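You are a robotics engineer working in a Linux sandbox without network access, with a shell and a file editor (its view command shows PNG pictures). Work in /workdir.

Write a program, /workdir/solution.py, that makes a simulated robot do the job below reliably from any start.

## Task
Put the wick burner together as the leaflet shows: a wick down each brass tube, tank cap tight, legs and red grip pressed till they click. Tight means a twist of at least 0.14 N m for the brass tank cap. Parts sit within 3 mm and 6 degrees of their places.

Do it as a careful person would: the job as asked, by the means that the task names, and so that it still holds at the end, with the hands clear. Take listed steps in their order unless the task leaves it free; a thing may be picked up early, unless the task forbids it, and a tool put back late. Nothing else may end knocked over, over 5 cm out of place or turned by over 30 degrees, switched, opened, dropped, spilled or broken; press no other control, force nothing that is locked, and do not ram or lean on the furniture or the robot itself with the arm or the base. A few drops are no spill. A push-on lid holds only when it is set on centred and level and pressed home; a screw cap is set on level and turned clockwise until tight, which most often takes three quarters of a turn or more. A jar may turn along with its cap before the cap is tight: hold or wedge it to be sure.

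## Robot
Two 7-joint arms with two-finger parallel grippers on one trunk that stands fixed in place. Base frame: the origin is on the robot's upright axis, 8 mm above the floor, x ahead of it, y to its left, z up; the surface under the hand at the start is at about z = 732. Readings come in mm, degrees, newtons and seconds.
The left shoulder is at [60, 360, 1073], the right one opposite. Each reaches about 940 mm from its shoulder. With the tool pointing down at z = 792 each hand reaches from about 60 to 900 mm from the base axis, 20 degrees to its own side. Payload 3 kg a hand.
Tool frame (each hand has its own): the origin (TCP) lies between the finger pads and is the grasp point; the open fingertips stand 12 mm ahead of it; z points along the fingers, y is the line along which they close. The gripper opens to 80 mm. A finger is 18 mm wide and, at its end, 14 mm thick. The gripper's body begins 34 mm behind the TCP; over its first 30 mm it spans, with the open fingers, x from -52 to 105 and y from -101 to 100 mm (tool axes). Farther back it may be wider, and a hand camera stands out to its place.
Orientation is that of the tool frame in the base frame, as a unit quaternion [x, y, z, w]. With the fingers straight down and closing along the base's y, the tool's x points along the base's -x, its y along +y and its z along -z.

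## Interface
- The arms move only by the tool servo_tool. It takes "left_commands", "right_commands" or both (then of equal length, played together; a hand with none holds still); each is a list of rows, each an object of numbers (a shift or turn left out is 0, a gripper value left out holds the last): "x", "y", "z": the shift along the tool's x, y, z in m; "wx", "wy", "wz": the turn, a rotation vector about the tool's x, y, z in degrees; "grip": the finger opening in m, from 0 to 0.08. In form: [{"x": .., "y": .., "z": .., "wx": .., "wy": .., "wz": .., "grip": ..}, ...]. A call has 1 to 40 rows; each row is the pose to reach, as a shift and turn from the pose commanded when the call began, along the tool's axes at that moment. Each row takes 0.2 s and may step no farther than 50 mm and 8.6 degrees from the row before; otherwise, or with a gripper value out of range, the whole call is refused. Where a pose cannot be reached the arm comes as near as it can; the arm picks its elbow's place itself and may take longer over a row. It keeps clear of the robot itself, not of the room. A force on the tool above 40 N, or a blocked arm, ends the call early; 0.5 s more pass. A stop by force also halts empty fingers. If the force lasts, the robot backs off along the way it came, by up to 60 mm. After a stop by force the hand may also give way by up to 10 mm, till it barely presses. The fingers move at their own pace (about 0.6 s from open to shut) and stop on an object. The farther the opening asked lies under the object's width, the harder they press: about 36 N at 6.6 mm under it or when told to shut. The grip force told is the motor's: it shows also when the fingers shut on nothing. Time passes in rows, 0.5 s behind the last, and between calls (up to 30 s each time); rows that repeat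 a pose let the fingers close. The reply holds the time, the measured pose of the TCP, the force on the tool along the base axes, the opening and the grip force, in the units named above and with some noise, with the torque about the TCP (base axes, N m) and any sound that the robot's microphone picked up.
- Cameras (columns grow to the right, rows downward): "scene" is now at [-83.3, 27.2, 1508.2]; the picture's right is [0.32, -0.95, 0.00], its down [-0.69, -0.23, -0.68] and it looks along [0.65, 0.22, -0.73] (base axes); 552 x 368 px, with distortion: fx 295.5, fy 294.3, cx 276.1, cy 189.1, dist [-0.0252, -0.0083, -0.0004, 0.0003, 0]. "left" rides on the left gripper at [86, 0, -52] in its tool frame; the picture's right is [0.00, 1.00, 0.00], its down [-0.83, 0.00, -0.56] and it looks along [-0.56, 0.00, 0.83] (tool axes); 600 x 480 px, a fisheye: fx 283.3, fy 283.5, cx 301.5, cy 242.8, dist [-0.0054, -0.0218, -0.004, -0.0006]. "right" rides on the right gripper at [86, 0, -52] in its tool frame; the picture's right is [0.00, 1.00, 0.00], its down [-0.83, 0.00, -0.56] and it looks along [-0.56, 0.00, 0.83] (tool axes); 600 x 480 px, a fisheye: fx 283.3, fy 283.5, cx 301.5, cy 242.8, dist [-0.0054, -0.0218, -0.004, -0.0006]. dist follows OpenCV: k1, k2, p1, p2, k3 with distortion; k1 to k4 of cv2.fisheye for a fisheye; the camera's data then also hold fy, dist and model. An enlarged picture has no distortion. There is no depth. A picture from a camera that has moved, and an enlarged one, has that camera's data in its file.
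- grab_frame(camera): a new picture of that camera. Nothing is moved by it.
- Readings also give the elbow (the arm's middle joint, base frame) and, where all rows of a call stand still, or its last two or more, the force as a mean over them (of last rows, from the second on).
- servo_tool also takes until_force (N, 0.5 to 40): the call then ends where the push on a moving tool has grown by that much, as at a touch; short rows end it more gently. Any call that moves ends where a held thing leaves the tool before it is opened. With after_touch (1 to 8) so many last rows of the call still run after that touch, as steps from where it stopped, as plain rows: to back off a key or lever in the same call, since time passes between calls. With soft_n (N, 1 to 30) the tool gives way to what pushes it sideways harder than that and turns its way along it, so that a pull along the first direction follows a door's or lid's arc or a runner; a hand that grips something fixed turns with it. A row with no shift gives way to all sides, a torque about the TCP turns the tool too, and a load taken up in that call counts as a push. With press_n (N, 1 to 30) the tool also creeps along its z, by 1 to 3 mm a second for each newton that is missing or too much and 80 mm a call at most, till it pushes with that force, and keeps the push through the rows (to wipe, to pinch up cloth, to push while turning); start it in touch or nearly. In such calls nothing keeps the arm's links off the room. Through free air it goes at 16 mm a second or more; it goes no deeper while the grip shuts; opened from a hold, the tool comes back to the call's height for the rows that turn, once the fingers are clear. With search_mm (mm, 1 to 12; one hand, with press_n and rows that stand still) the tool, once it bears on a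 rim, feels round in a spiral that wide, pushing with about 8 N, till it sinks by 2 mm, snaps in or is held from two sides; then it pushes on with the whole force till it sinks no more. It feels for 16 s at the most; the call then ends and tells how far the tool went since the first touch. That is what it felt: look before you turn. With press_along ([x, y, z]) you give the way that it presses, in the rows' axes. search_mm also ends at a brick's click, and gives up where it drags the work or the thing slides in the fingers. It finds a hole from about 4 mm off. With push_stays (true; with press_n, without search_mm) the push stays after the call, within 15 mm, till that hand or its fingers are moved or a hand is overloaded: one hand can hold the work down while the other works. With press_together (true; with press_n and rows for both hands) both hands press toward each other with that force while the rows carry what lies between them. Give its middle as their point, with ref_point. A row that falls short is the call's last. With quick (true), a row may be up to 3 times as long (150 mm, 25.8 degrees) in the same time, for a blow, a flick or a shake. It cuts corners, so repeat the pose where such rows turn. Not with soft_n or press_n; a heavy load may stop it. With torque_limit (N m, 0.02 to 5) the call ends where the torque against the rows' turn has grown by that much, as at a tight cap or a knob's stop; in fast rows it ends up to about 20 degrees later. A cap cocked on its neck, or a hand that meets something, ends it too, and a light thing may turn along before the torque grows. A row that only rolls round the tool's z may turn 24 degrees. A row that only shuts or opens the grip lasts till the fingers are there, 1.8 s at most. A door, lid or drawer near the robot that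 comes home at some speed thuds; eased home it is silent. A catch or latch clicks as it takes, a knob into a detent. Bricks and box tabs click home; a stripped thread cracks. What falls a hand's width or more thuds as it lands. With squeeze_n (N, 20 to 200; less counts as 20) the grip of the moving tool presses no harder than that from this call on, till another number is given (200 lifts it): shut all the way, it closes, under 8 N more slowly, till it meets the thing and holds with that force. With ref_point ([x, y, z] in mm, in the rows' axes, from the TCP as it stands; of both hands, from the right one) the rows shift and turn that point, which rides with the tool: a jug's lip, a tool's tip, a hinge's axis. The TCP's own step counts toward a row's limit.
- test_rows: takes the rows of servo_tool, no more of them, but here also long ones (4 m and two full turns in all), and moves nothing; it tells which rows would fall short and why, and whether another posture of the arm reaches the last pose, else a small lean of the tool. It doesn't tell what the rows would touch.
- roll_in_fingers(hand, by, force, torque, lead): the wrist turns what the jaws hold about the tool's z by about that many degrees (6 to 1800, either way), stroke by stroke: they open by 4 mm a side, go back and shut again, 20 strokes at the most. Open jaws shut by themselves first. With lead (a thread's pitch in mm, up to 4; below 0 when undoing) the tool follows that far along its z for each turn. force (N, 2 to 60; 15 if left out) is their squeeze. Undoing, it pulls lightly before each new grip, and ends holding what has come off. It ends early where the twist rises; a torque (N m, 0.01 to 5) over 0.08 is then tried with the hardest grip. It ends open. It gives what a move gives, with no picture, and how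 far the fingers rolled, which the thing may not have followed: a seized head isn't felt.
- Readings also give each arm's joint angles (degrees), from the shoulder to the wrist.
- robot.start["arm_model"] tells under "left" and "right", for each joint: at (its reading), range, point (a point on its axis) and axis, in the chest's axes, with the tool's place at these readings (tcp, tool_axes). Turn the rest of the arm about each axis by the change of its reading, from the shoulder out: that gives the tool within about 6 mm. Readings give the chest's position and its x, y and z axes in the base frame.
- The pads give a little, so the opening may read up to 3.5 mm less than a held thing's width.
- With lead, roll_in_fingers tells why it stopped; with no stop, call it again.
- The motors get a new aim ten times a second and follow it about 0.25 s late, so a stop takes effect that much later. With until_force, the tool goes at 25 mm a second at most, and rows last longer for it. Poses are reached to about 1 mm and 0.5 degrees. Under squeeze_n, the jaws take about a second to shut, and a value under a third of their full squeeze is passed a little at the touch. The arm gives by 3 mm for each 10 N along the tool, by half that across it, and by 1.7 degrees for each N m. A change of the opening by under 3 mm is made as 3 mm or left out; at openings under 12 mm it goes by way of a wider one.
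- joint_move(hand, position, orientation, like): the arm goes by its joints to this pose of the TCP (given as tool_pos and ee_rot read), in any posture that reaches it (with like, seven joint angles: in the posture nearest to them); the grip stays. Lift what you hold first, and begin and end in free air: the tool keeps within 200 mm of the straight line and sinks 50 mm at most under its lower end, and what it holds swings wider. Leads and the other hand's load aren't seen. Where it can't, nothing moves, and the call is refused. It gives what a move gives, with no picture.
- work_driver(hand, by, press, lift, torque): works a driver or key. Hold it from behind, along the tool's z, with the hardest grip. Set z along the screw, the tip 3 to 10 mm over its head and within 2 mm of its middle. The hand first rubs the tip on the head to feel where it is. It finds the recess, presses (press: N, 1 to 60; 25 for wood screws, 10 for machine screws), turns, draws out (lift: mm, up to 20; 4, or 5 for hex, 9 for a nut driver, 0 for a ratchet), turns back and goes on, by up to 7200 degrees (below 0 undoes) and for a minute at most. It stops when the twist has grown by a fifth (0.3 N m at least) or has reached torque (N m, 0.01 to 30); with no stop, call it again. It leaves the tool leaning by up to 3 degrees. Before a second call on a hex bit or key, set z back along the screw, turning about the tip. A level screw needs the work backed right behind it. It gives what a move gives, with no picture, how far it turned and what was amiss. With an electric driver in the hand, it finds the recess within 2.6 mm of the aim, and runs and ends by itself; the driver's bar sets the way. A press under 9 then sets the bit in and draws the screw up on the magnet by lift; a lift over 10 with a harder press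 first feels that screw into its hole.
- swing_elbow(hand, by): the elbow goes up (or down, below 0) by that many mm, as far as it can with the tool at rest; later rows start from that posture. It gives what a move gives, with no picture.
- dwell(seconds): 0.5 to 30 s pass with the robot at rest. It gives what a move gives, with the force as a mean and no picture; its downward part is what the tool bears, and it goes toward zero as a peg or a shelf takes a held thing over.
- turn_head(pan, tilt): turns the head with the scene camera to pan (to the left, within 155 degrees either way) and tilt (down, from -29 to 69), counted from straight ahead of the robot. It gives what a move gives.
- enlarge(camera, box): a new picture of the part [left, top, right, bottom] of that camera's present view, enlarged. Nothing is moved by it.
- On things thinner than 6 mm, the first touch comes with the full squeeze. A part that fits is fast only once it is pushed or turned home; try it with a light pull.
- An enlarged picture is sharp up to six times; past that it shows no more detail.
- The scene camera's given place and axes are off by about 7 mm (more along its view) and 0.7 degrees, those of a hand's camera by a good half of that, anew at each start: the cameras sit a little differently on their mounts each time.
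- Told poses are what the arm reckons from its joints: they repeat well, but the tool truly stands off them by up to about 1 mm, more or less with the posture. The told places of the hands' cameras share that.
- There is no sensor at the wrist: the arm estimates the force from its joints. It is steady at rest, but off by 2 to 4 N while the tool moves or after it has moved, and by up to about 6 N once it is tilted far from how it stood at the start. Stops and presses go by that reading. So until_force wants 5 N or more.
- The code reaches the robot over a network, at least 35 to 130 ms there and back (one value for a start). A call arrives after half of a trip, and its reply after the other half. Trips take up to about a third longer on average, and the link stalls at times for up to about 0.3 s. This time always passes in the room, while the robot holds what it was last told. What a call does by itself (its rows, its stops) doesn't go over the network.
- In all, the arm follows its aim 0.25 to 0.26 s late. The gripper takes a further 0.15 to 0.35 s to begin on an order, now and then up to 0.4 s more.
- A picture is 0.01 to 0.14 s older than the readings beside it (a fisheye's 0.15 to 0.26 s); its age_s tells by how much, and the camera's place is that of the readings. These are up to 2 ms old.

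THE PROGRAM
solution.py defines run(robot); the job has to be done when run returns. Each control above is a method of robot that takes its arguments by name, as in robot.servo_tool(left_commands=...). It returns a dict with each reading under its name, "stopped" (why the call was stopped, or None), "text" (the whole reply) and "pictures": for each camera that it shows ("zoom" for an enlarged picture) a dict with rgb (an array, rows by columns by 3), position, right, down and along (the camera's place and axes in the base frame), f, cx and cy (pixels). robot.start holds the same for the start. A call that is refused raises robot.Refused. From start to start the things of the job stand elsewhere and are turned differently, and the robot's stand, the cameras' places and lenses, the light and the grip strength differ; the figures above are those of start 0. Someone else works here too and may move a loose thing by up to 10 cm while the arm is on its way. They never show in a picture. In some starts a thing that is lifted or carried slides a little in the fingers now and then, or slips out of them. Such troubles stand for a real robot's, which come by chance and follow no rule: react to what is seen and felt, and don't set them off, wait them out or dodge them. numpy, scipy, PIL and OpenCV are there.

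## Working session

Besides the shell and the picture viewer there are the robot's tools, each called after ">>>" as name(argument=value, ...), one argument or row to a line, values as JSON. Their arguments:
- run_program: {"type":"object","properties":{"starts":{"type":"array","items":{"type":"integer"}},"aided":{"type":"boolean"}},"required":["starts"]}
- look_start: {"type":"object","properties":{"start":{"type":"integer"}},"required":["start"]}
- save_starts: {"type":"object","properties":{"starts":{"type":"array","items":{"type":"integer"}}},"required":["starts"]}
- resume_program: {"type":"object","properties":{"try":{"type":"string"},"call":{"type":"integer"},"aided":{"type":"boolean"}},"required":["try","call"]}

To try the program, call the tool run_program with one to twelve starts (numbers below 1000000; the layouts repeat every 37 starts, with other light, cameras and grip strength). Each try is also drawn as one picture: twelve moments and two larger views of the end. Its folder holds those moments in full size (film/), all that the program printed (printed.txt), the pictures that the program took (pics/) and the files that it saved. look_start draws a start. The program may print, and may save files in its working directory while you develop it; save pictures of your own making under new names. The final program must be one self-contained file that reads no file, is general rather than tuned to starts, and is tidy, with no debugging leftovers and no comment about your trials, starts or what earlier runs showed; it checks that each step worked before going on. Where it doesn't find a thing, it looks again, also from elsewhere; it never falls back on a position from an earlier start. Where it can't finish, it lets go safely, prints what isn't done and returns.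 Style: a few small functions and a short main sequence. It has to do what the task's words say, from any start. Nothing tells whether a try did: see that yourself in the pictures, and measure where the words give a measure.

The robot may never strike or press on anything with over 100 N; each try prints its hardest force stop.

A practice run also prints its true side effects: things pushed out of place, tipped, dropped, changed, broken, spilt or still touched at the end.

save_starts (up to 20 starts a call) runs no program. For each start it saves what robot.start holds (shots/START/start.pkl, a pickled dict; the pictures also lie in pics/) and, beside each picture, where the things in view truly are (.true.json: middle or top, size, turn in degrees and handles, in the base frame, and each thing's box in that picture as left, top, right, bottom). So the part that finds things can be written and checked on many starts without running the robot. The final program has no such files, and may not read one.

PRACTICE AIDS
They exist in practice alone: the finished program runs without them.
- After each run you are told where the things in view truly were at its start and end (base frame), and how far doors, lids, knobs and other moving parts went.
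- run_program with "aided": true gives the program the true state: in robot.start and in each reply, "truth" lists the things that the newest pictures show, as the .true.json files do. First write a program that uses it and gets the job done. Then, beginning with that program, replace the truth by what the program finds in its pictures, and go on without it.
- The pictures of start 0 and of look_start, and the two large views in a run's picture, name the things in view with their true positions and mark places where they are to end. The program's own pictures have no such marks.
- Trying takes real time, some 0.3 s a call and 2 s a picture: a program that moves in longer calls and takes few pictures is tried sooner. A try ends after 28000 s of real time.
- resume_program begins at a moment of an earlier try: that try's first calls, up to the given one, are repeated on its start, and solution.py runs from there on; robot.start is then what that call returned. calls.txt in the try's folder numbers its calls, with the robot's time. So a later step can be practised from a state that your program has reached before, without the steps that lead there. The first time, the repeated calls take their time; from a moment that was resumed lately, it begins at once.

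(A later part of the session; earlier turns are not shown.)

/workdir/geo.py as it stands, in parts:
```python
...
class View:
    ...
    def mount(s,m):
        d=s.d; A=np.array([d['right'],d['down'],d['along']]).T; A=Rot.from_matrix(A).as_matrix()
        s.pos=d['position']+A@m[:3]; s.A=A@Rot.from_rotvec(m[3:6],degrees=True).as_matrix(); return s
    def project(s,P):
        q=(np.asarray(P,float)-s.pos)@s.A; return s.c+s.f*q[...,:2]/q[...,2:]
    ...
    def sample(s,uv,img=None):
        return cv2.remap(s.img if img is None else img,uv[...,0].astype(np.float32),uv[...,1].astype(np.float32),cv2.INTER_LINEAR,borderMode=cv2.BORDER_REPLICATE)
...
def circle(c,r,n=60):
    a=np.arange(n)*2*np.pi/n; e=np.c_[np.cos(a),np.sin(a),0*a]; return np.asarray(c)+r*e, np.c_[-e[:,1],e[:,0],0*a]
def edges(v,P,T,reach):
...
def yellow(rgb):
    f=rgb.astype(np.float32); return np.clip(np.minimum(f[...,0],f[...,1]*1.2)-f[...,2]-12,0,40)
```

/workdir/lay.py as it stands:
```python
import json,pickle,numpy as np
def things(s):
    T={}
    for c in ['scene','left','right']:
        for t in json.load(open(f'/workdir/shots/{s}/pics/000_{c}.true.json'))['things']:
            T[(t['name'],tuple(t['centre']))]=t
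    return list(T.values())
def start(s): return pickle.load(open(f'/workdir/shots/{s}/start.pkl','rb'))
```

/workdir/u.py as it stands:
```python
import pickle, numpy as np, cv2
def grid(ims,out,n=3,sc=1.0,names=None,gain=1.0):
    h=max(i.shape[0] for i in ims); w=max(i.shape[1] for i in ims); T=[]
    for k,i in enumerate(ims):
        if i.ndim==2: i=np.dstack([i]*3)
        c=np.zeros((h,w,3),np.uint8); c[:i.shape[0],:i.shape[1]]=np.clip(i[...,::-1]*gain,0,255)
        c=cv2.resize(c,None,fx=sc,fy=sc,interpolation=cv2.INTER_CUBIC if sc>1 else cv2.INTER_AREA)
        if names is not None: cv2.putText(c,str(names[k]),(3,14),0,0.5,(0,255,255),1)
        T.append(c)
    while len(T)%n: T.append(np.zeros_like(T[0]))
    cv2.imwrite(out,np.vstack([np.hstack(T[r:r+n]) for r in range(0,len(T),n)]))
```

View /workdir/v/a.png

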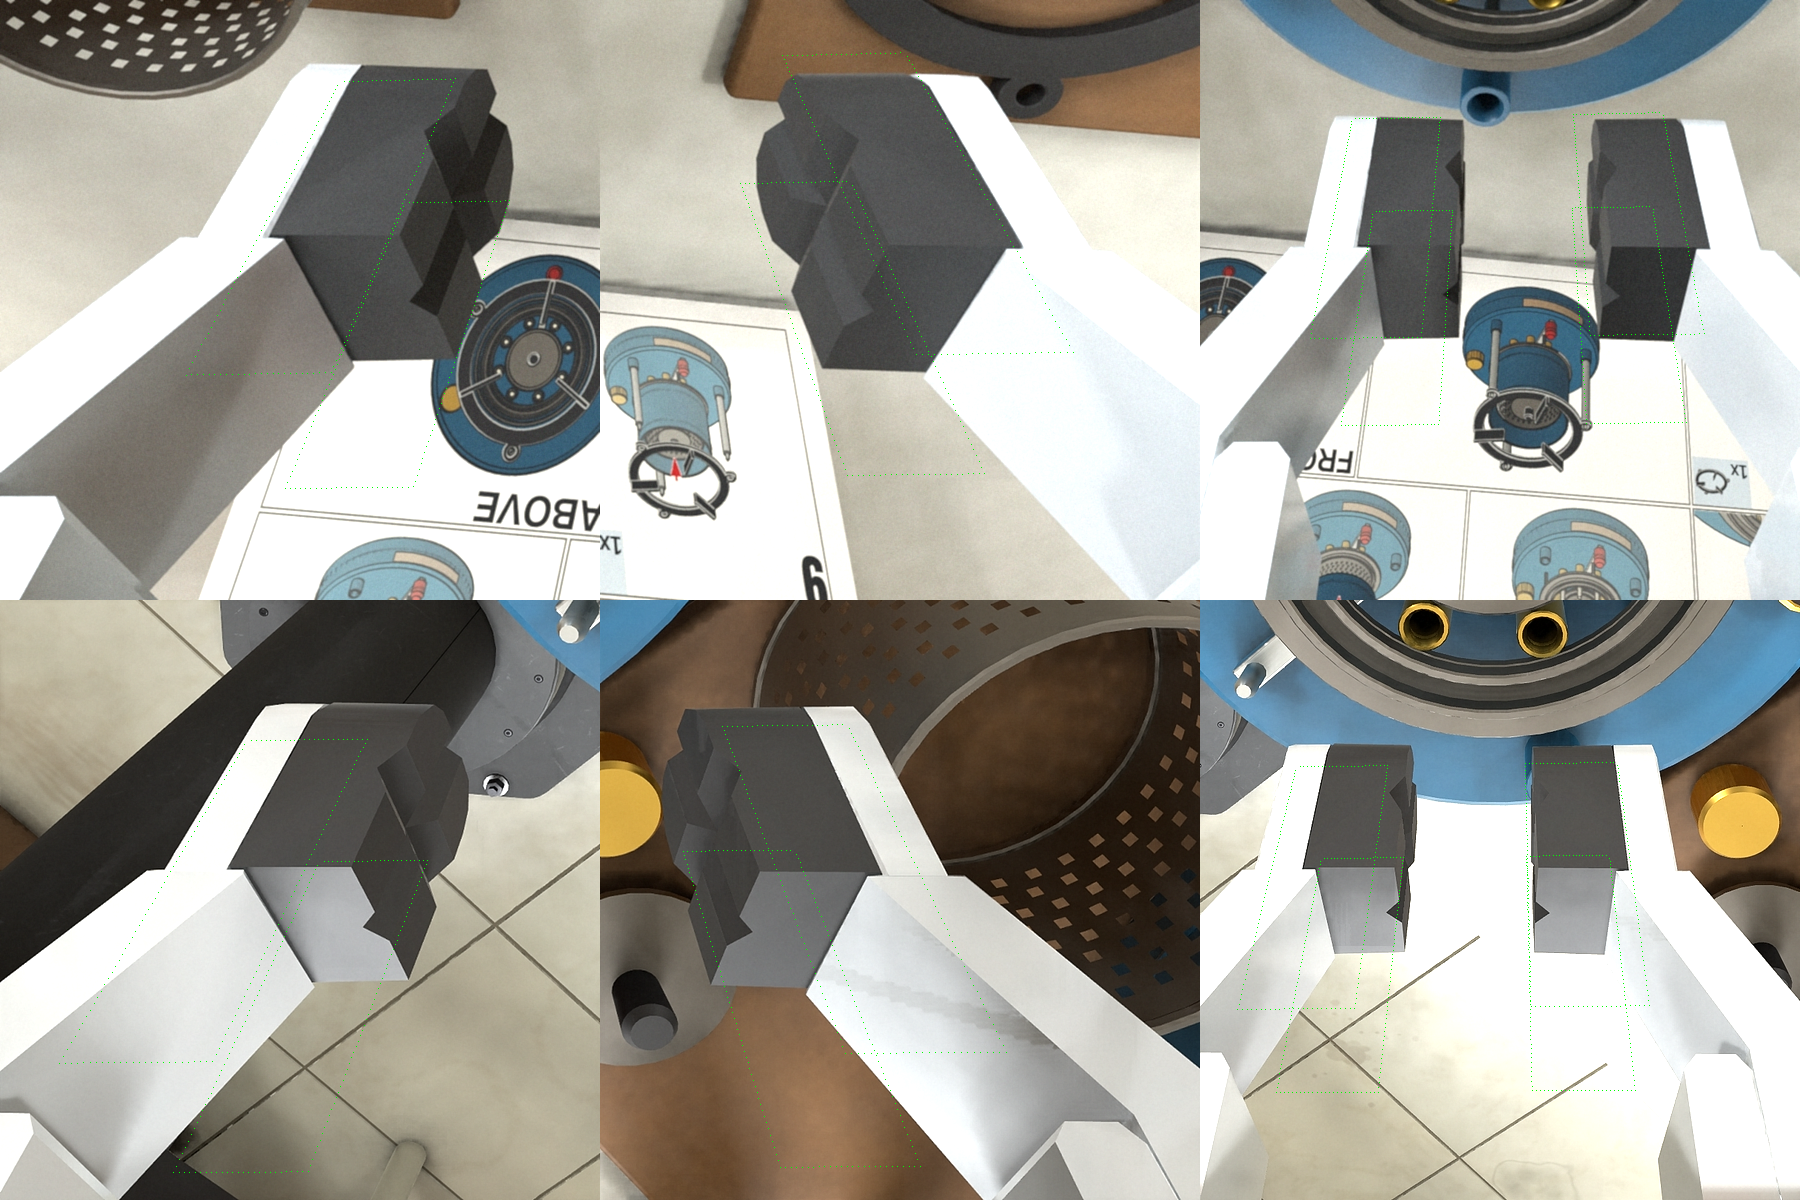

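```bash
cd /workdir; cat > g2.py <<'E'
from geo import *
np.set_printoptions(suppress=True,precision=2,linewidth=150)
D=pickle.load(open('runs/005_start7/D.pkl','rb'))
for d in D[:3]+D[12:15]+D[61:63]:
    A=np.array([d['right'],d['down'],d['along']]).T
    print(d['hand'],d['tR'].T@(d['position']-d['tp']), Rot.from_matrix(d['tR'].T@A).as_euler('yxz',degrees=True))
O={(13,-1):[(270,237),(401,236),(456,358),(411,302),(425,130)],(14,1):[(422,248),(291,245),(221,368),(272,312),(258,138)],
(18,-1):[(161,246),(257,246),(258,337),(246,295),(246,171)],(18,1):[(510,247),(412,246),(398,339),(418,295),(415,171)],
(62,-1):[(229,268),(364,266),(410,378),(363,327),(377,163)],(63,1):[(281,274),(147,271),(111,384),(151,332),(139,166)],
(64,-1):[(102,268),(200,268),(205,351),(187,312),(192,195)],(64,1):[(430,270),(333,269),(334,353),(349,312),(346,195)]}
V={i:View(D[i]) for i,_ in O}
def res(q):
    w,z0,t,g,yi,g2=q[12:18]; out=[]; zc=q[18]
    for (i,s),uv in O.items():
        d=D[i]; o=d['opening']/2+yi; v=V[i].mount(q[:6] if d['hand']=='right' else q[6:12])
        P=np.array([[w,o+t,z0],[w,o,z0],[-w,o,z0],[0,o+g,z0],[w,o+g2,zc]])*[1,s,1]
        out.append((v.project(d['tp']+P@d['tR'].T)-uv).ravel())
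    return np.concatenate(out+[q[:3]*.02,q[6:9]*.02])
r=least_squares(res,np.r_[np.zeros(12),9,-8,10,2,0,2,3]); print(r.x[:6],r.x[6:12],r.x[12:],np.std(r.fun))
E
python3 g2.py
```

```text
right [ 86.09  -1.18 -52.84] [  0.03 -34.16  89.93]
right [ 86.22  -0.89 -53.32] [  0.09 -34.21  90.  ]
right [ 86.2   -0.39 -52.62] [ -0.08 -34.12  89.92]
right [ 85.93  -0.81 -52.44] [ -0.   -34.21  90.06]
right [ 85.93  -0.81 -52.44] [ -0.   -34.21  90.06]
right [ 85.93  -0.71 -52.44] [ -0.   -34.21  90.06]
left [ 86.34  -0.15 -52.72] [  0.1  -34.33  89.97]
left [ 86.34  -0.15 -52.72] [  0.1  -34.33  89.97]
[ -3.83 -40.93  68.05   0.75   0.64  -0.75] [  3.96 -45.44  61.49   1.22  -0.29  -0.06] [ 8.36 72.73  9.74  1.6  -0.29  1.8  81.73] 2.238147010331519
```

```bash
cd /workdir; cat > g3.py <<'E'
from geo import *
from lay import *
np.set_printoptions(suppress=True,precision=2,linewidth=150)
D=pickle.load(open('runs/005_start7/D.pkl','rb'))
last=None
for d in D:
    if last is not None and np.allclose(last,d['tp']): continue
    last=d['tp']; e=d['position']-d['tp']-d['tR']@[86,0,-52]
    print(d['hand'],d['tp'],e,d['tR'].T@e)
for s in range(6):
    d=start(s)
    for h in ['left','right']:
        p=d['pictures'][h]; R=Rot.from_quat(d[h+'_ee_rot']).as_matrix(); A=np.array([p['right'],p['down'],p['along']]).T
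        print(s,h,R.T@(p['position']-d[h+'_tool_pos']),Rot.from_matrix(R.T@A).as_euler('yxz',degrees=True),p['f'],p['rgb'].shape,d['pictures']['scene']['f'],d[h+'_ee_rot'])
E
python3 g3.py; sed -i 's/\*\.02/*.5/g' g2.py; python3 g2.py | tail -1
```

```text
right [641.9  -4.7 953.4] [ 0.13 -1.18  0.84] [ 0.09 -1.18 -0.84]
right [642.8 -10.9 964.6] [ 0.36 -0.17  0.65] [ 0.2  -0.39 -0.62]
right [628.2  14.8 932.1] [-0.61 -0.03  0.27] [ 0.36 -0.48 -0.27]
right [534.  -23.5 951.5] [-0.11 -1.09  0.15] [ 0.23 -1.05 -0.24]
right [639.3  -0.3 953.3] [0.03 0.8  0.78] [-0.24 -0.59 -0.92]
right [692.7 -13.1 944.7] [0.38 0.04 0.26] [ 0.34 -0.1  -0.29]
right [613.1  -4.5 990. ] [ 0.15 -0.81  0.43] [-0.07 -0.81 -0.44]
right [614.1  -4.4 989.8] [-0.05 -0.49  0.73] [ 0.18 -0.49 -0.71]
right [614.1  -4.5 989.7] [-0.05 -0.49  0.83] [ 0.2  -0.49 -0.81]
right [614.1  -4.5 989.8] [-0.05 -0.49  0.73] [ 0.18 -0.49 -0.71]
right [ 607.9 -185.3  880. ] [ 0.98 -0.92  0.46] [-0.62 -0.92 -0.89]
right [ 547.  -136.6  900.9] [-0.31 -0.16  0.56] [-0.04 -0.35 -0.56]
right [ 518.2 -219.1  897. ] [-0.08 -0.52  0.72] [ 0.2  -0.4  -0.77]
right [ 627.9 -340.1  970.9] [ 0.05 -0.27  0.75] [ 0.33 -0.27 -0.68]
right [ 571.2 -257.6  973. ] [-0.46 -0.44  0.52] [-0.3  -0.58 -0.5 ]
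right [ 548.2 -428.6  964.4] [-0.07 -0.54  0.5 ] [ 0.41 -0.21 -0.58]
left [689.  340.1 915.4] [-0.12 -0.07  0.78] [ 0.38 -0.06 -0.69]
left [661.8 391.5 913. ] [-0.1   0.5   1.02] [ 0.42  0.08 -1.06]
left [656.8 277.7 909. ] [ 0.13 -0.13  0.8 ] [-0.06 -0.17 -0.8 ]
left [642.   -4.5 954. ] [ 0.14 -0.43  1.23] [ 0.18 -0.43 -1.23]
left [643.1   0.2 963.6] [ 0.46 -0.08  0.94] [ 0.02  0.4  -0.97]
left [627.6 -25.7 931.8] [-0.16  0.01  1.18] [ 0.09  0.13 -1.19]
left [535.   15.6 952.1] [-0.7   0.48  0.58] [ 0.53  0.34 -0.81]
left [639.  -10.7 954.1] [0.16 0.16 0.79] [ 0.48 -0.01 -0.67]
left [638.8 -10.5 954. ] [-0.05  0.16  0.8 ] [ 0.34 -0.15 -0.72]
left [638.8 -10.5 953.9] [-0.05  0.16  0.9 ] [ 0.38 -0.15 -0.82]
0 left [ 86.2   0.  -53.3] [  0.01 -34.27  89.94] 283.3 (480, 600, 3) 295.5 [0.0, 1.0, 0.0, 0.0]
0 right [ 86.1  -0.6 -52.9] [  0.   -34.29  89.9 ] 283.3 (480, 600, 3) 295.5 [0.0, 1.0, 0.0, 0.0]
1 left [ 86.3   0.2 -53.2] [ -0.09 -34.27  89.92] 283.3 (480, 600, 3) 268.4 [0.0, 1.0, 0.0, 0.0]
1 right [ 86.    -0.77 -52.8 ] [ -0.06 -34.35  89.85] 283.3 (480, 600, 3) 268.4 [0.001, 1.0, 0.0, 0.0]
2 left [ 86.3    0.17 -52.9 ] [ -0.02 -34.31  90.09] 283.3 (480, 600, 3) 258.7 [-0.001, 1.0, 0.0, 0.0]
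2 right [ 85.91  -0.46 -52.63] [ -0.03 -34.34  90.09] 283.3 (480, 600, 3) 258.7 [-0.002, 1.0, 0.0, -0.001]
3 left [ 86.3   0.2 -53.3] [ -0.03 -34.19  89.98] 283.3 (480, 600, 3) 281.0 [0.0, 1.0, 0.0, 0.0]
3 right [ 86.1   -0.6  -52.57] [ -0.03 -34.14  89.95] 283.3 (480, 600, 3) 281.0 [0.0, 1.0, 0.0, 0.001]
4 left [ 86.3   -0.17 -53.1 ] [ -0.01 -34.31  89.91] 283.3 (480, 600, 3) 243.6 [0.001, 1.0, 0.0, 0.0]
4 right [ 86.1  -0.5 -52.6] [ -0.02 -34.33  90.  ] 283.3 (480, 600, 3) 243.6 [0.0, 1.0, 0.0, 0.0]
5 left [ 86.2   0.  -53. ] [  0.05 -34.27  90.05] 283.3 (480, 600, 3) 299.3 [0.0, 1.0, 0.0, 0.0]
5 right [ 86.3  -0.7 -52.7] [  0.07 -34.27  90.07] 283.3 (480, 600, 3) 299.3 [0.0, 1.0, 0.0, 0.0]
[-4.71  2.7   4.    0.76  1.04 -0.92] [ 4.01 -1.67 -2.55  1.25 -0.27 -0.08] [ 8.35 -4.79  9.74  1.6  -0.29  1.8   4.2 ] 2.310749655087458
```

```bash
cd /workdir; cat > g4.py <<'E'
from geo import *
np.set_printoptions(suppress=True,precision=2,linewidth=150)
D=pickle.load(open('runs/005_start7/D.pkl','rb'))
def crop(i,x0,y0):
    im=cv2.resize((255*(D[i]['rgb'][y0:y0+330,x0:x0+300]/255.)**.55).astype(np.uint8),None,fx=3,fy=3,interpolation=cv2.INTER_CUBIC)
    for k in range(0,330,50):
        cv2.putText(im,str(y0+k),(0,k*3+10),0,.4,(255,0,0),1); im[k*3+1,::6]=(255,0,0)
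        if k<300: cv2.putText(im,str(x0+k),(k*3,25),0,.4,(255,0,0),1); im[::6,k*3+1]=(255,0,0)
    return im
grid([crop(62,200,80),crop(63,40,80)],'v/a.png',2)
E
python3 g4.py
```

```text
(no output)
```

View /workdir/v/a.png

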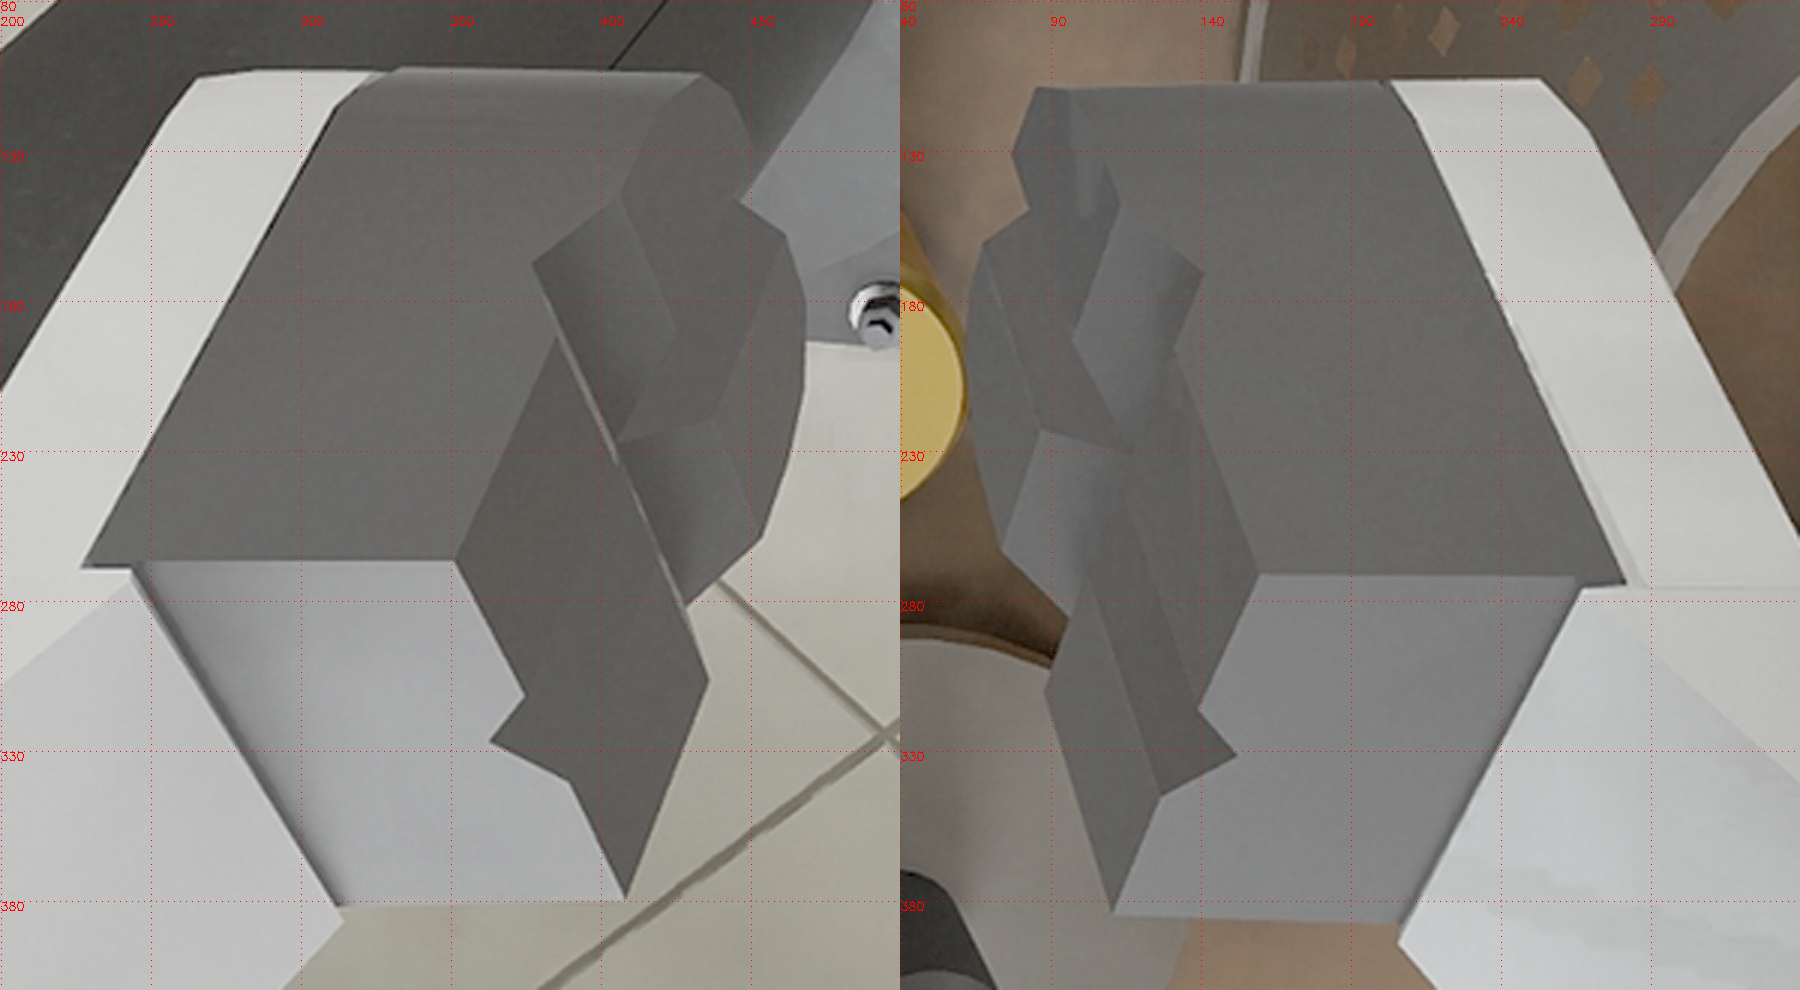

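```bash
cd /workdir; cat > g5.py <<'E'
from geo import *
np.set_printoptions(suppress=True,precision=2,linewidth=150)
D=pickle.load(open('runs/005_start7/D.pkl','rb'))
N='A B G1 G G2 C Df Dn H H1 H2 H2f H1f Hf T T2 T1'.split()
L=(np.array([(81,568),(456,561),(525,696),(489,741),(569,781),(627,898),(338,907),(130,568),(532,262),(621,197),(556,338),(709,680),(762,538),(686,606),(739,202),(785,235),(752,150)])+.5)/3-.5+[200,80]
R=(np.array([(727,584),(360,574),(298,709),(337,755),(260,797),(211,913),(506,923),(681,586),(303,273),(219,207),(276,350),(144,693),(101,548),(170,615),(130,209),(83,243),(111,155)])+.5)/3-.5+[40,80]
V=[View(D[62]),View(D[63])]
def pts(q):
    w,t,g,gw,z1,zb,t2,zc,za=q
    return np.array([[w,t,za],[w,0,zb],[gw,0,zb],[0,g,zb],[-gw,0,zb],[-w,0,zb],[-w,t2,zb],[w,t2,za],[w,g,zc],[w,0,zc+gw],[w,0,zc-gw],[-w,0,zc-gw],[-w,0,zc+gw],[-w,g,zc],[0,g,z1],[-gw,0,z1-.3],[gw,0,z1-.3]])
def res(q):
    P=pts(q[6:])+[0,40,0]; d=D[62]
    return np.concatenate([(v.mount(q[:6]).project(d['tp']+(P*[1,s,1])@d['tR'].T)-uv).ravel() for v,s,uv in zip(V,(-1,1),(L,R))]+[[(q[10]-12)*100]])
r=least_squares(res,np.r_[np.zeros(6),9,10,2,2,12,-8,8,4,-8],loss='soft_l1'); print(r.x[:6],r.x[6:],np.std(r.fun)); print(np.c_[r.fun[:34].reshape(-1,2),r.fun[34:68].reshape(-1,2)].T)
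# free triangulation using the mirror symmetry
d=D[62]
for n,a,b in zip(N,L,R):
    f=lambda P: np.r_[V[0].project(d['tp']+d['tR']@(P*[1,-1,1]))-a,V[1].project(d['tp']+d['tR']@P)-b]
    s=least_squares(f,[0,40,0.]); print(n,s.x-[0,40,0],end='; ')
E
python3 g5.py
```

```text
[ 3.86 -2.55 -2.81  0.41 -0.19 -0.09] [ 8.69  9.55  1.54  2.27 12.   -5.73  8.36  3.03 -5.94] 1.396290680172975
[[ 1.   -0.02 -0.46  0.44 -0.22  0.13  0.07 -0.06  0.87 -0.24  0.22  0.05 -0.23  0.13 -5.26 -0.19 -0.24]
 [ 0.16  0.31 -0.14 -0.27  0.97  0.85 -2.42  0.21  0.86 -0.6  -0.28 -0.22  0.07  0.44 -5.79  0.66 -0.8 ]
 [ 0.98 -1.44  0.22 -0.35  0.33  0.07 -1.13  0.91 -0.82  0.29 -1.19 -0.06 -0.06  0.54  4.09 -0.11 -0.1 ]
 [-0.04  0.41  0.1  -0.21  0.29  0.63 -2.43 -0.75  0.83 -0.6  -0.53 -0.42  0.48  1.47 -5.05  1.07  0.5 ]]
A [10.32  8.56 -6.89]; B [ 7.47  0.67 -4.99]; G1 [ 2.04  0.08 -5.61]; G [ 0.07  1.53 -5.79]; G2 [-2.11 -0.07 -5.76]; C [-8.39 -0.1  -5.82]; Df [-10.1    9.02  -5.25]; Dn [ 9.38  7.9  -6.37]; H [8.8  1.58 3.04]; H1 [ 8.69 -0.04  5.25]; H2 [7.79 0.49 1.33]; H2f [-8.72  0.01  0.75]; H1f [-9.03  0.14  5.54]; Hf [-7.81  1.18  2.62]; T [-1.87  1.75 12.76]; T2 [-2.56  0.15 12.  ]; T1 [ 1.87  0.17 11.99]; 
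```

```bash
cd /workdir; cat > g6.py <<'E'
from geo import *
from scipy.optimize import minimize
np.set_printoptions(suppress=True,precision=2,linewidth=150)
D=pickle.load(open('runs/005_start7/D.pkl','rb'))
def seg(a,b,n=8):
    a,b=np.array(a,float),np.array(b,float); return np.linspace(a,b,n),np.tile((b-a)/np.linalg.norm(b-a),(n,1))
def pad(q,o):
    w,t,zb,zt,t3=q
    S=[seg([w,t,-4],[w,t,5]),seg([w,1,zb],[w,7,zb]),seg([-w,1,zb],[-w,7,zb]),seg([6,1,zt],[6,8,zt]),seg([-w,0,-5],[-w,0,0]),seg([-8,0,zb],[-3,0,zb]),seg([8,0,zb],[3,0,zb]),seg([w,t3,-4],[w,t3,5])]
    P=np.vstack([s[0] for s in S])+[0,o/2,0];T=np.vstack([s[1] for s in S])
    return np.vstack([P,P*[1,-1,1]]),np.vstack([T,T*[1,-1,1]])
F=[View(d) for d in D if d['name'].startswith('fing') and d['opening']>5]
V=[View(d) for d in D if d['name']=='tubes']
def tubes(p,R): a=np.radians(p[3]+22.5+45*np.arange(8)); return p[:3]+R*np.c_[np.cos(a),np.sin(a),0*a]
obs=[]
for v in V:
    y=yellow(v.rgb); p=np.array([645,-5,830,-93.])
    def sc(p,img): P=np.array([circle(c,5.9,24)[0] for c in tubes(p,42)]); return -v.sample(v.project(P),img).mean()
    yb=cv2.GaussianBlur(y,(0,0),4)
    p=min(([p[0]+dx,p[1]+dy,p[2]+dz,p[3]] for dx in range(-12,13,2) for dy in range(-12,13,2) for dz in (-6,0,6)),key=lambda q:sc(np.array(q),yb))
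    for s in (4,2):
        yb=cv2.GaussianBlur(y,(0,0),s); p=minimize(sc,p,args=(yb,),method='Powell').x
    obs.append(v.project(tubes(p,42)))
q=np.r_[-4.7,2.7,4,.5,.8,-.5, 3.86,-2.55,-2.81,.41,-.19,-.09, 8.7,9.55,-5.75,11,14, 645,-5,830,-93.5,42]
mt=lambda v,q:v.mount(q[:6] if v.d['hand']=='right' else q[6:12])
O={(13,-1):[(270,237),(456,358),(411,302),(425,130)],(14,1):[(422,248),(221,368),(272,312),(258,138)]}
def r0(m): return np.concatenate([(View(D[i],m).project(D[i]['tp']+((np.array([[8.7,9.55,-5.9],[-8.7,0,-5.75],[0,1.55,-5.75],[8.7,1.55,3.03]])+[0,40,0])*[1,s,1])@D[i]['tR'].T)-uv).ravel() for (i,s),uv in O.items()]+[m[3:]*3])
q[:6]=least_squares(r0,np.zeros(6)).x
def fp(v,q): P,T=pad(q[12:17],v.d['opening']); return v.d['tp']+P@v.d['tR'].T,T@v.d['tR'].T
for reach in (10,6,4,3):
    E=[edges(mt(v,q),*fp(v,q),reach) for v in F]
    def res(q):
        a=[((mt(v,q).project(fp(v,q)[0])-e)*n).sum(1)*w for v,(e,n,w) in zip(F,E)]
        b=[(mt(v,q).project(tubes(q[17:21],q[21]))-o).ravel()*.7 for v,o in zip(V,obs)]
        return np.concatenate(a+b+[[(q[14]+5.75)*100]])
    r=least_squares(res,q,loss='soft_l1'); q=r.x; print(q,np.std(r.fun))
for v,(e,n,w) in zip(F,E):
    x=(((v.project(fp(v,q)[0])-e)*n).sum(1)*w).reshape(16,8).sum(1)/(w.reshape(16,8).sum(1)+1e-9); print(v.d['opening'],round(v.f),x.round(1))
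for v,o in zip(V,obs): print(least_squares(lambda p:(v.project(tubes(p,q[21]))-o).ravel(),q[17:21]).x-q[17:21])
pickle.dump({'right':q[:6],'left':q[6:12],'tank':q[17:21]},open('M.pkl','wb'))
E
python3 g6.py
```

```text
[ -3.08   1.59   3.37  -0.17   0.2   -0.43   4.02  -3.32  -2.41  -0.06  -0.27  -0.1    8.86   9.46  -5.75  11.57  14.33 645.41  -5.59 825.09 -93.48
  42.78] 1.7991403974583353
[ -3.     1.66   3.44  -0.16   0.15  -0.4    4.06  -3.31  -2.4   -0.06  -0.28  -0.09   8.86   9.45  -5.75  11.56  14.32 645.42  -5.61 825.09 -93.52
  42.76] 1.4017398938199646
[ -2.77   1.7    3.55  -0.16   0.03  -0.32   4.05  -3.32  -2.37  -0.08  -0.28  -0.09   8.87   9.43  -5.75  11.56  14.29 645.44  -5.61 825.18 -93.58
  42.74] 1.05886966440281
[ -2.65   1.82   3.56  -0.09  -0.02  -0.27   4.06  -3.23  -2.37  -0.03  -0.28  -0.09   8.84   9.42  -5.75  11.56  14.27 645.45  -5.62 824.96 -93.61
  42.77] 0.9387346564650907
80.0 281 [-2.4  0.2 -0.3  0.6 -1.7 -1.2  2.2 -2.3 -0.9  0.8  1.4  0.4 -0.   0.8  0.3 -1.5]
80.0 1094 [ 0.   0.   0.   0.   0.   0.   0.   0.  -3.1  3.   3.   1.5 -0.3 -1.2  1.2 -1.3]
80.0 1100 [ 0.   1.2  0.8 -0.4  1.5  0.   0.  -1.4  0.   0.   0.   0.   0.   0.   0.   0. ]
40.0 501 [-0.2 -0.1 -0.5 -0.4  0.4 -0.8  0.3 -0.6  0.1 -0.7  0.2 -0.4 -0.5  1.4 -0.8 -0.8]
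40.0 1235 [ 0.   0.   0.   0.   0.   0.   0.   0.   0.9 -0.4 -0.1 -0.7 -0.4  1.7 -0.4 -0.9]
40.0 1237 [ 0.7  0.3  0.2 -1.3  0.8 -0.1  0.3 -1.1  0.   0.   0.   0.   0.   0.   0.   0. ]
15.0 822 [ 0.   1.   0.3 -0.3  0.   0.4 -0.1 -1.1  0.3 -1.3 -0.7 -1.  -0.6  0.9 -0.8 -1.1]
80.0 281 [-0.4 -0.4 -0.6  0.1  0.2 -0.7  0.5 -0.1  0.1 -0.   0.5 -0.4 -0.9  0.2 -0.3 -0.5]
80.0 1094 [ 0.   0.   0.   0.   0.   0.   0.   0.   2.3 -0.7 -0.6 -0.9  0.9  1.9 -1.9  0.9]
80.0 1100 [ 1.5 -0.1 -0.1  0.7  1.7 -0.3 -0.1  0.5  0.   0.   0.   0.   0.   0.   0.   0. ]
80.0 281 [-0.3 -0.1  0.   0.   0.1 -0.4  0.6  0.  -0.3  0.2 -0.   0.7 -0.4 -0.1 -0.2 -0.4]
80.0 1094 [ 0.   0.   0.   0.   0.   0.   0.   0.  -0.6  0.1 -0.8  0.9 -0.4  0.3 -1.1  0.4]
80.0 1100 [-0.  -0.7  0.3  0.5  0.7 -0.   0.2  1.2  0.   0.   0.   0.   0.   0.   0.   0. ]
15.0 822 [-1.   0.5  1.1  0.8 -0.8 -2.   1.8  0.   0.1 -0.4 -1.1 -0.2  0.3  0.8 -1.   1.1]
[ 0.42 -0.36 -0.3  -0.01]
[ 0.42 -0.61  1.03 -0.23]
[ 0.59 -1.19  0.26  0.11]
[ 2.03  1.54 -1.88  0.29]
[ 0.41 -0.34  1.05 -0.2 ]
[-0.73  0.14 -0.97 -0.28]
[ 0.05 -0.09 -0.12  0.21]
[-0.31  0.2   0.26  0.18]
[0.34 0.37 0.03 0.11]
[ 1.46  0.58 -1.79  0.03]
[-0.54  0.74  1.46 -0.07]
```

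```bash
cd /workdir; cat >> geo.py <<'E'
def seg(a,b,n=8):
    a,b=np.array(a,float),np.array(b,float); return np.linspace(a,b,n),np.tile((b-a)/np.linalg.norm(b-a),(n,1))
def toolview(d):
    return View(dict(d,position=np.array([86,0,-52.]),right=[0,1,0],down=[-.8264,0,-.5631],along=[-.5631,0,.8264]))
def vote(vs,poses,rs,zs,n=90):
    out=np.zeros((len(zs),len(rs)))
    a=np.arange(n)*2*np.pi/n; e=np.c_[np.cos(a),np.sin(a),0*a]; T=np.c_[-e[:,1],e[:,0],0*a]
    for v,c in zip(vs,poses):
        gx=cv2.Sobel(v.img,-1,1,0)/8; gy=cv2.Sobel(v.img,-1,0,1)/8
        for i,z in enumerate(zs):
            P=c+[0,0,z]+rs[:,None,None]*e; uv=v.project(P); t=v.project(P+.1*T)-uv; t/=np.linalg.norm(t,axis=2,keepdims=True)
            g=np.linalg.norm(v.sample(uv,gx)*t[...,1:]-v.sample(uv,gy)*t[...,:1],axis=2); h=np.linalg.norm(v.sample(uv,gx)*t[...,:1]+v.sample(uv,gy)*t[...,1:],axis=2)
            out[i]+=(np.sqrt(np.clip(g-2*h,0,16))*((uv>0)&(uv<599)).all(2)).mean(1)
    return out/len(vs)
def peaks(o,rs,zs,n=20):
    m=(o==cv2.dilate(o,np.ones((9,5))))&(o>0); L=sorted(((o[i,j],rs[j],zs[i]) for i,j in zip(*np.nonzero(m))),reverse=True)[:n]
    return '; '.join('r%.1f z%.1f (%.2f)'%(r,z,s) for s,r,z in sorted(L,key=lambda t:t[1]))
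E
cat > g7.py <<'E'
from geo import *
np.set_printoptions(suppress=True,precision=2,linewidth=150)
D=pickle.load(open('runs/005_start7/D.pkl','rb')); M=pickle.load(open('M.pkl','rb'))
def pad(q,o):
    w,t,zb,zt,t3=q
    S=[seg([w,t,-4],[w,t,5]),seg([w,1,zb],[w,7,zb]),seg([-w,1,zb],[-w,7,zb]),seg([6,1,zt],[6,8,zt]),seg([-w,0,-5],[-w,0,0]),seg([-8,0,zb],[-3,0,zb]),seg([8,0,zb],[3,0,zb]),seg([w,t3,-4],[w,t3,5])]
    P=np.vstack([s[0] for s in S])+[0,o/2,0];T=np.vstack([s[1] for s in S])
    return np.vstack([P,P*[1,-1,1]]),np.vstack([T,T*[1,-1,1]])
for hand in ['right','left']:
    F=[toolview(d) for d in D if d['name'].startswith('fing') and d['opening']>5 and d['hand']==hand]
    q=np.r_[M[hand],8.8,9.45,-5.75,11.56,14.3]
    for reach in (12,8,6,4,3,3):
        E=[edges(v.mount(q),*pad(q[6:],v.d['opening']),reach*v.f/1000+1) for v in F]
        res=lambda q:np.concatenate([((v.mount(q).project(pad(q[6:],v.d['opening'])[0])-e)*n).sum(1)*w for v,(e,n,w) in zip(F,E)]+[[(q[8]+5.75)*100]])
        r=least_squares(res,q,loss='soft_l1',f_scale=.5); q=r.x
    print(q,np.std(r.fun)); M[hand]=q[:6]
    for v,(e,n,w) in zip(F,E):
        x=(((v.project(pad(q[6:],v.d['opening'])[0])-e)*n).sum(1)*w).reshape(16,8).sum(1)/(w.reshape(16,8).sum(1)+1e-9); print(v.d['opening'],round(v.f),x.round(1))
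pickle.dump(M,open('M2.pkl','wb'))
V=[View(d,M[d['hand']]) for d in D if d['name'] in('tubes','tank')]
rs=np.arange(15,125,.25); zs=np.arange(0,95,.25)
o=vote(V,[np.array([645.5,-5.5,745])]*len(V),rs,zs); print(peaks(o,rs,zs,24))
cv2.imwrite('v/a.png',cv2.resize((o[::-1]/o.max())**1.5*255,None,fx=3,fy=2))
E
python3 g7.py
```

```text
[-3.17  2.35  2.65  0.18 -0.05 -0.43  8.74  9.48 -5.75 11.58 14.39] 0.5443159882361637
80.0 281 [-0.2 -0.2 -0.4  0.3  0.1 -0.1  0.5 -0.  -0.   0.   0.4 -0.1 -0.4  0.  -0.1 -0.5]
80.0 1094 [ 0.   0.   0.   0.   0.   0.   0.   0.   0.3 -0.2 -0.4 -0.4  0.5  0.6 -0.2 -0.6]
80.0 1100 [ 1.  -0.1  0.7  0.4  0.2 -0.1  0.3 -0.5  0.   0.   0.   0.   0.   0.   0.   0. ]
40.0 501 [-0.2 -0.1 -0.2 -0.4  0.3 -0.6  0.2 -0.8  0.  -0.4  0.2 -0.2 -0.6  1.3 -0.7 -0.7]
40.0 1235 [ 0.   0.   0.   0.   0.   0.   0.   0.   0.5  0.2 -0.2 -0.4 -0.5  2.2 -1.2 -0.5]
40.0 1237 [ 0.8  0.2  0.8 -1.3  0.5 -0.  -0.  -1.6  0.   0.   0.   0.   0.   0.   0.   0. ]
15.0 822 [-0.1  0.  -0.2 -0.9  0.4  0.2  0.  -1.7  0.6 -0.1  0.  -0.3 -0.6  0.8 -0.8 -0.5]
80.0 281 [-0.2 -0.3 -0.4  0.2  0.1 -0.3  0.3 -0.  -0.   0.1  0.5 -0.1 -0.6  0.1 -0.1 -0.5]
80.0 1094 [ 0.   0.   0.   0.   0.   0.   0.   0.   0.4 -0.  -0.5 -0.4 -0.3  0.7 -0.2 -0.5]
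80.0 1100 [ 1.   0.1  0.7  0.2  0.2 -0.3  0.2 -0.4  0.   0.   0.   0.   0.   0.   0.   0. ]
[ 3.85 -2.86 -3.43  0.1  -0.14 -0.16  8.85  9.43 -5.75 11.62 14.3 ] 0.6048629978988712
80.0 281 [-0.  -0.2 -0.1  0.1 -0.  -0.3  0.4  0.2 -0.4 -0.  -0.   0.6 -0.4 -0.1 -0.1 -0.4]
80.0 1094 [ 0.   0.   0.   0.   0.   0.   0.   0.  -0.8 -0.6 -0.9  0.4 -0.4  0.1 -0.5  0.4]
80.0 1100 [-0.1  0.1  0.3  1.   0.6 -0.2  0.1  0.8  0.   0.   0.   0.   0.   0.   0.   0. ]
15.0 822 [-0.8 -0.1  0.   0.4 -0.7 -1.8  1.6 -0.   0.  -0.1 -0.2  0.2  0.4  1.4 -1.3  1.3]
r25.5 z83.5 (1.46); r35.5 z78.2 (2.50); r50.2 z85.0 (2.59); r50.8 z79.8 (2.44); r51.5 z83.5 (2.27); r51.8 z74.8 (2.01); r53.0 z74.0 (1.87); r53.2 z84.8 (2.30); r54.0 z90.5 (1.37); r54.2 z94.8 (1.32); r55.0 z93.8 (1.33); r55.8 z71.8 (1.45); r56.8 z91.2 (1.35); r57.0 z69.5 (1.37); r57.0 z66.5 (1.32); r57.2 z78.2 (1.31); r57.8 z88.8 (1.45); r60.2 z69.8 (1.35); r61.0 z84.8 (2.27); r61.8 z78.5 (1.63); r62.0 z66.5 (1.32); r63.0 z77.2 (1.65); r63.0 z68.2 (1.32); r73.2 z79.0 (1.38)[ WARN:0@46.167] global loadsave.cpp:1063 imwrite_ Unsupported depth image for selected encoder is fallbacked to CV_8U.
```

```bash
cd /workdir; cat > g8.py <<'E'
from geo import *
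np.set_printoptions(suppress=True,precision=2,linewidth=150)
D=pickle.load(open('runs/005_start7/D.pkl','rb')); M=pickle.load(open('M2.pkl','rb'))
V=[View(d,M[d['hand']]) for d in D if d['name'] in('tubes',)]
V2=[View(d,M[d['hand']]) for d in D if d['name'] in('tank',)]
sh=np.array([(35.5,78),(50.2,85),(53.2,85),(61,85),(73.2,78),(22.3,88)])
def mod(c,sh):
    C=[circle(c+[0,0,z],r,90) for r,z in sh]; return np.vstack([a for a,_ in C]),np.vstack([b for _,b in C])
cs=[]
for v in V:
    gx=cv2.Sobel(v.img,-1,1,0)/8; gy=cv2.Sobel(v.img,-1,0,1)/8; G=cv2.GaussianBlur(np.sqrt(np.minimum(np.sqrt((gx**2+gy**2).sum(2)),9)),(0,0),1)
    c0=np.array([645.5,-5.5,745]); P,T=mod(c0,sh); g=np.mgrid[-3:3.1:.4,-3:3.1:.4,-3:3.1:1].reshape(3,-1).T
    c=c0+g[v.sample(v.project(P[None]+g[:,None]),G).mean(1).argmax()]
    for reach in (4,3,3):
        e,n,w=edges(v,*mod(c,sh),reach); c=least_squares(lambda c:((v.project(mod(c,sh)[0])-e)*n).sum(1)*w,c,loss='soft_l1',f_scale=.5).x
    cs.append(c)
q=np.r_[sh.ravel(),np.ravel(cs)]
for reach in (4,3,3):
    E=[edges(v,*mod(c,q[:12].reshape(-1,2)),reach) for v,c in zip(V,q[12:].reshape(-1,3))]
    def res(q): 
        cs=q[12:].reshape(-1,3)
        return np.concatenate([((v.project(mod(c,q[:12].reshape(-1,2))[0])-e)*n).sum(1)*w for v,c,(e,n,w) in zip(V,cs,E)]+[(cs-cs.mean(0)).ravel()*.5,[(q[11]-88)*100]])
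    q=least_squares(res,q,loss='soft_l1',f_scale=.5).x
print(q[:12]); cs=q[12:].reshape(-1,3); print(cs.mean(0)); print((cs-cs.mean(0)).T)
rs=np.arange(15,80,.25); zs=np.arange(65,92,.25)
o=vote(V,cs,rs,zs); print(peaks(o,rs,zs,24))
A=cv2.resize((o[::-1]/o.max())**1.5*255,None,fx=4,fy=4)
rs=np.arange(100,125,.25); zs=np.arange(-2,60,.25)
o=vote(V2,cs,rs,zs); print(peaks(o,rs,zs,6))
def at(a,R): a=np.radians(a); return R*np.array([np.cos(a),np.sin(a),0])
from scipy.optimize import minimize
rs=np.arange(3,9,.1); zs=np.arange(74,84,.25)
best=max(((vote(V*8,[c+at(y+22.5+45*k,R) for k in range(8) for c in cs],np.arange(5,7.5,.15),np.array([79.5,80,80.5]),24).max(),R,y) for R in (42.5,42.75,43,43.25) for y in (-93.6,-93.3,-93.))); print(best)
_,R,y=best
o=vote(V*8,[c+at(y+22.5+45*k,R) for k in range(8) for c in cs],rs,zs,24); print(peaks(o,rs,zs,6))
pickle.dump((cs,y),open('cs.pkl','wb'))
# top views
ims=[]
for i in (0,2,4):
    g=np.mgrid[-125:125:.4,-125:125:.4]; a=np.radians(y); P=cs[i]+g[1][...,None]*at(y,1)-g[0][...,None]*at(y+90,1)+[0,0,60]
    ims.append(V2[i].sample(V2[i].project(P),V2[i].rgb))
grid(ims,'v/a.png',3,1,None,1.6)
B=cv2.imread('v/a.png'); C=np.zeros((A.shape[0],B.shape[1],3),np.uint8); C[:,:A.shape[1]]=A[...,None]; cv2.imwrite('v/a.png',np.vstack([B,C]))
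E
python3 g8.py
```

```text
[35.53 78.61 50.23 85.26 53.17 85.26 60.89 85.04 73.15 79.26 22.01 88.  ]
[645.67  -5.56 745.16]
[[-0.05  0.72 -0.43  0.17  0.84 -0.28 -0.14 -0.2  -0.21  0.2  -0.6 ]
 [-1.01 -1.12 -1.19  0.43 -0.12  0.59  0.18  0.31  0.36  1.17  0.4 ]
 [-0.85  0.31  0.76 -0.95  0.37 -0.66 -0.08  0.29  0.59 -0.8   1.01]]
r22.0 z88.0 (2.50); r25.5 z84.0 (2.50); r25.5 z80.0 (1.39); r34.2 z80.0 (2.99); r35.5 z78.5 (3.20); r44.8 z90.2 (1.29); r46.0 z89.5 (1.29); r50.0 z79.5 (3.05); r50.2 z85.2 (3.68); r50.2 z76.5 (2.38); r50.5 z90.2 (1.72); r52.5 z74.5 (2.04); r52.5 z89.5 (1.28); r53.0 z85.2 (3.04); r53.0 z80.0 (1.79); r53.5 z81.8 (1.71); r55.8 z80.5 (1.31); r56.2 z66.0 (1.28); r56.8 z72.5 (1.28); r57.2 z73.8 (1.28); r61.0 z85.0 (2.92); r61.0 z80.0 (1.88); r63.8 z80.2 (1.57); r73.2 z79.2 (1.31)
r107.2 z55.5 (0.67); r110.0 z59.0 (0.93); r110.2 z53.0 (0.65); r117.8 z47.2 (1.79); r117.8 z59.8 (0.72); r122.8 z42.0 (2.56)
(np.float64(3.4361631619769484), 43, -93.6)
r4.1 z77.5 (2.27); r4.5 z78.5 (2.20); r5.7 z80.0 (3.46); r7.0 z79.5 (3.39)
```

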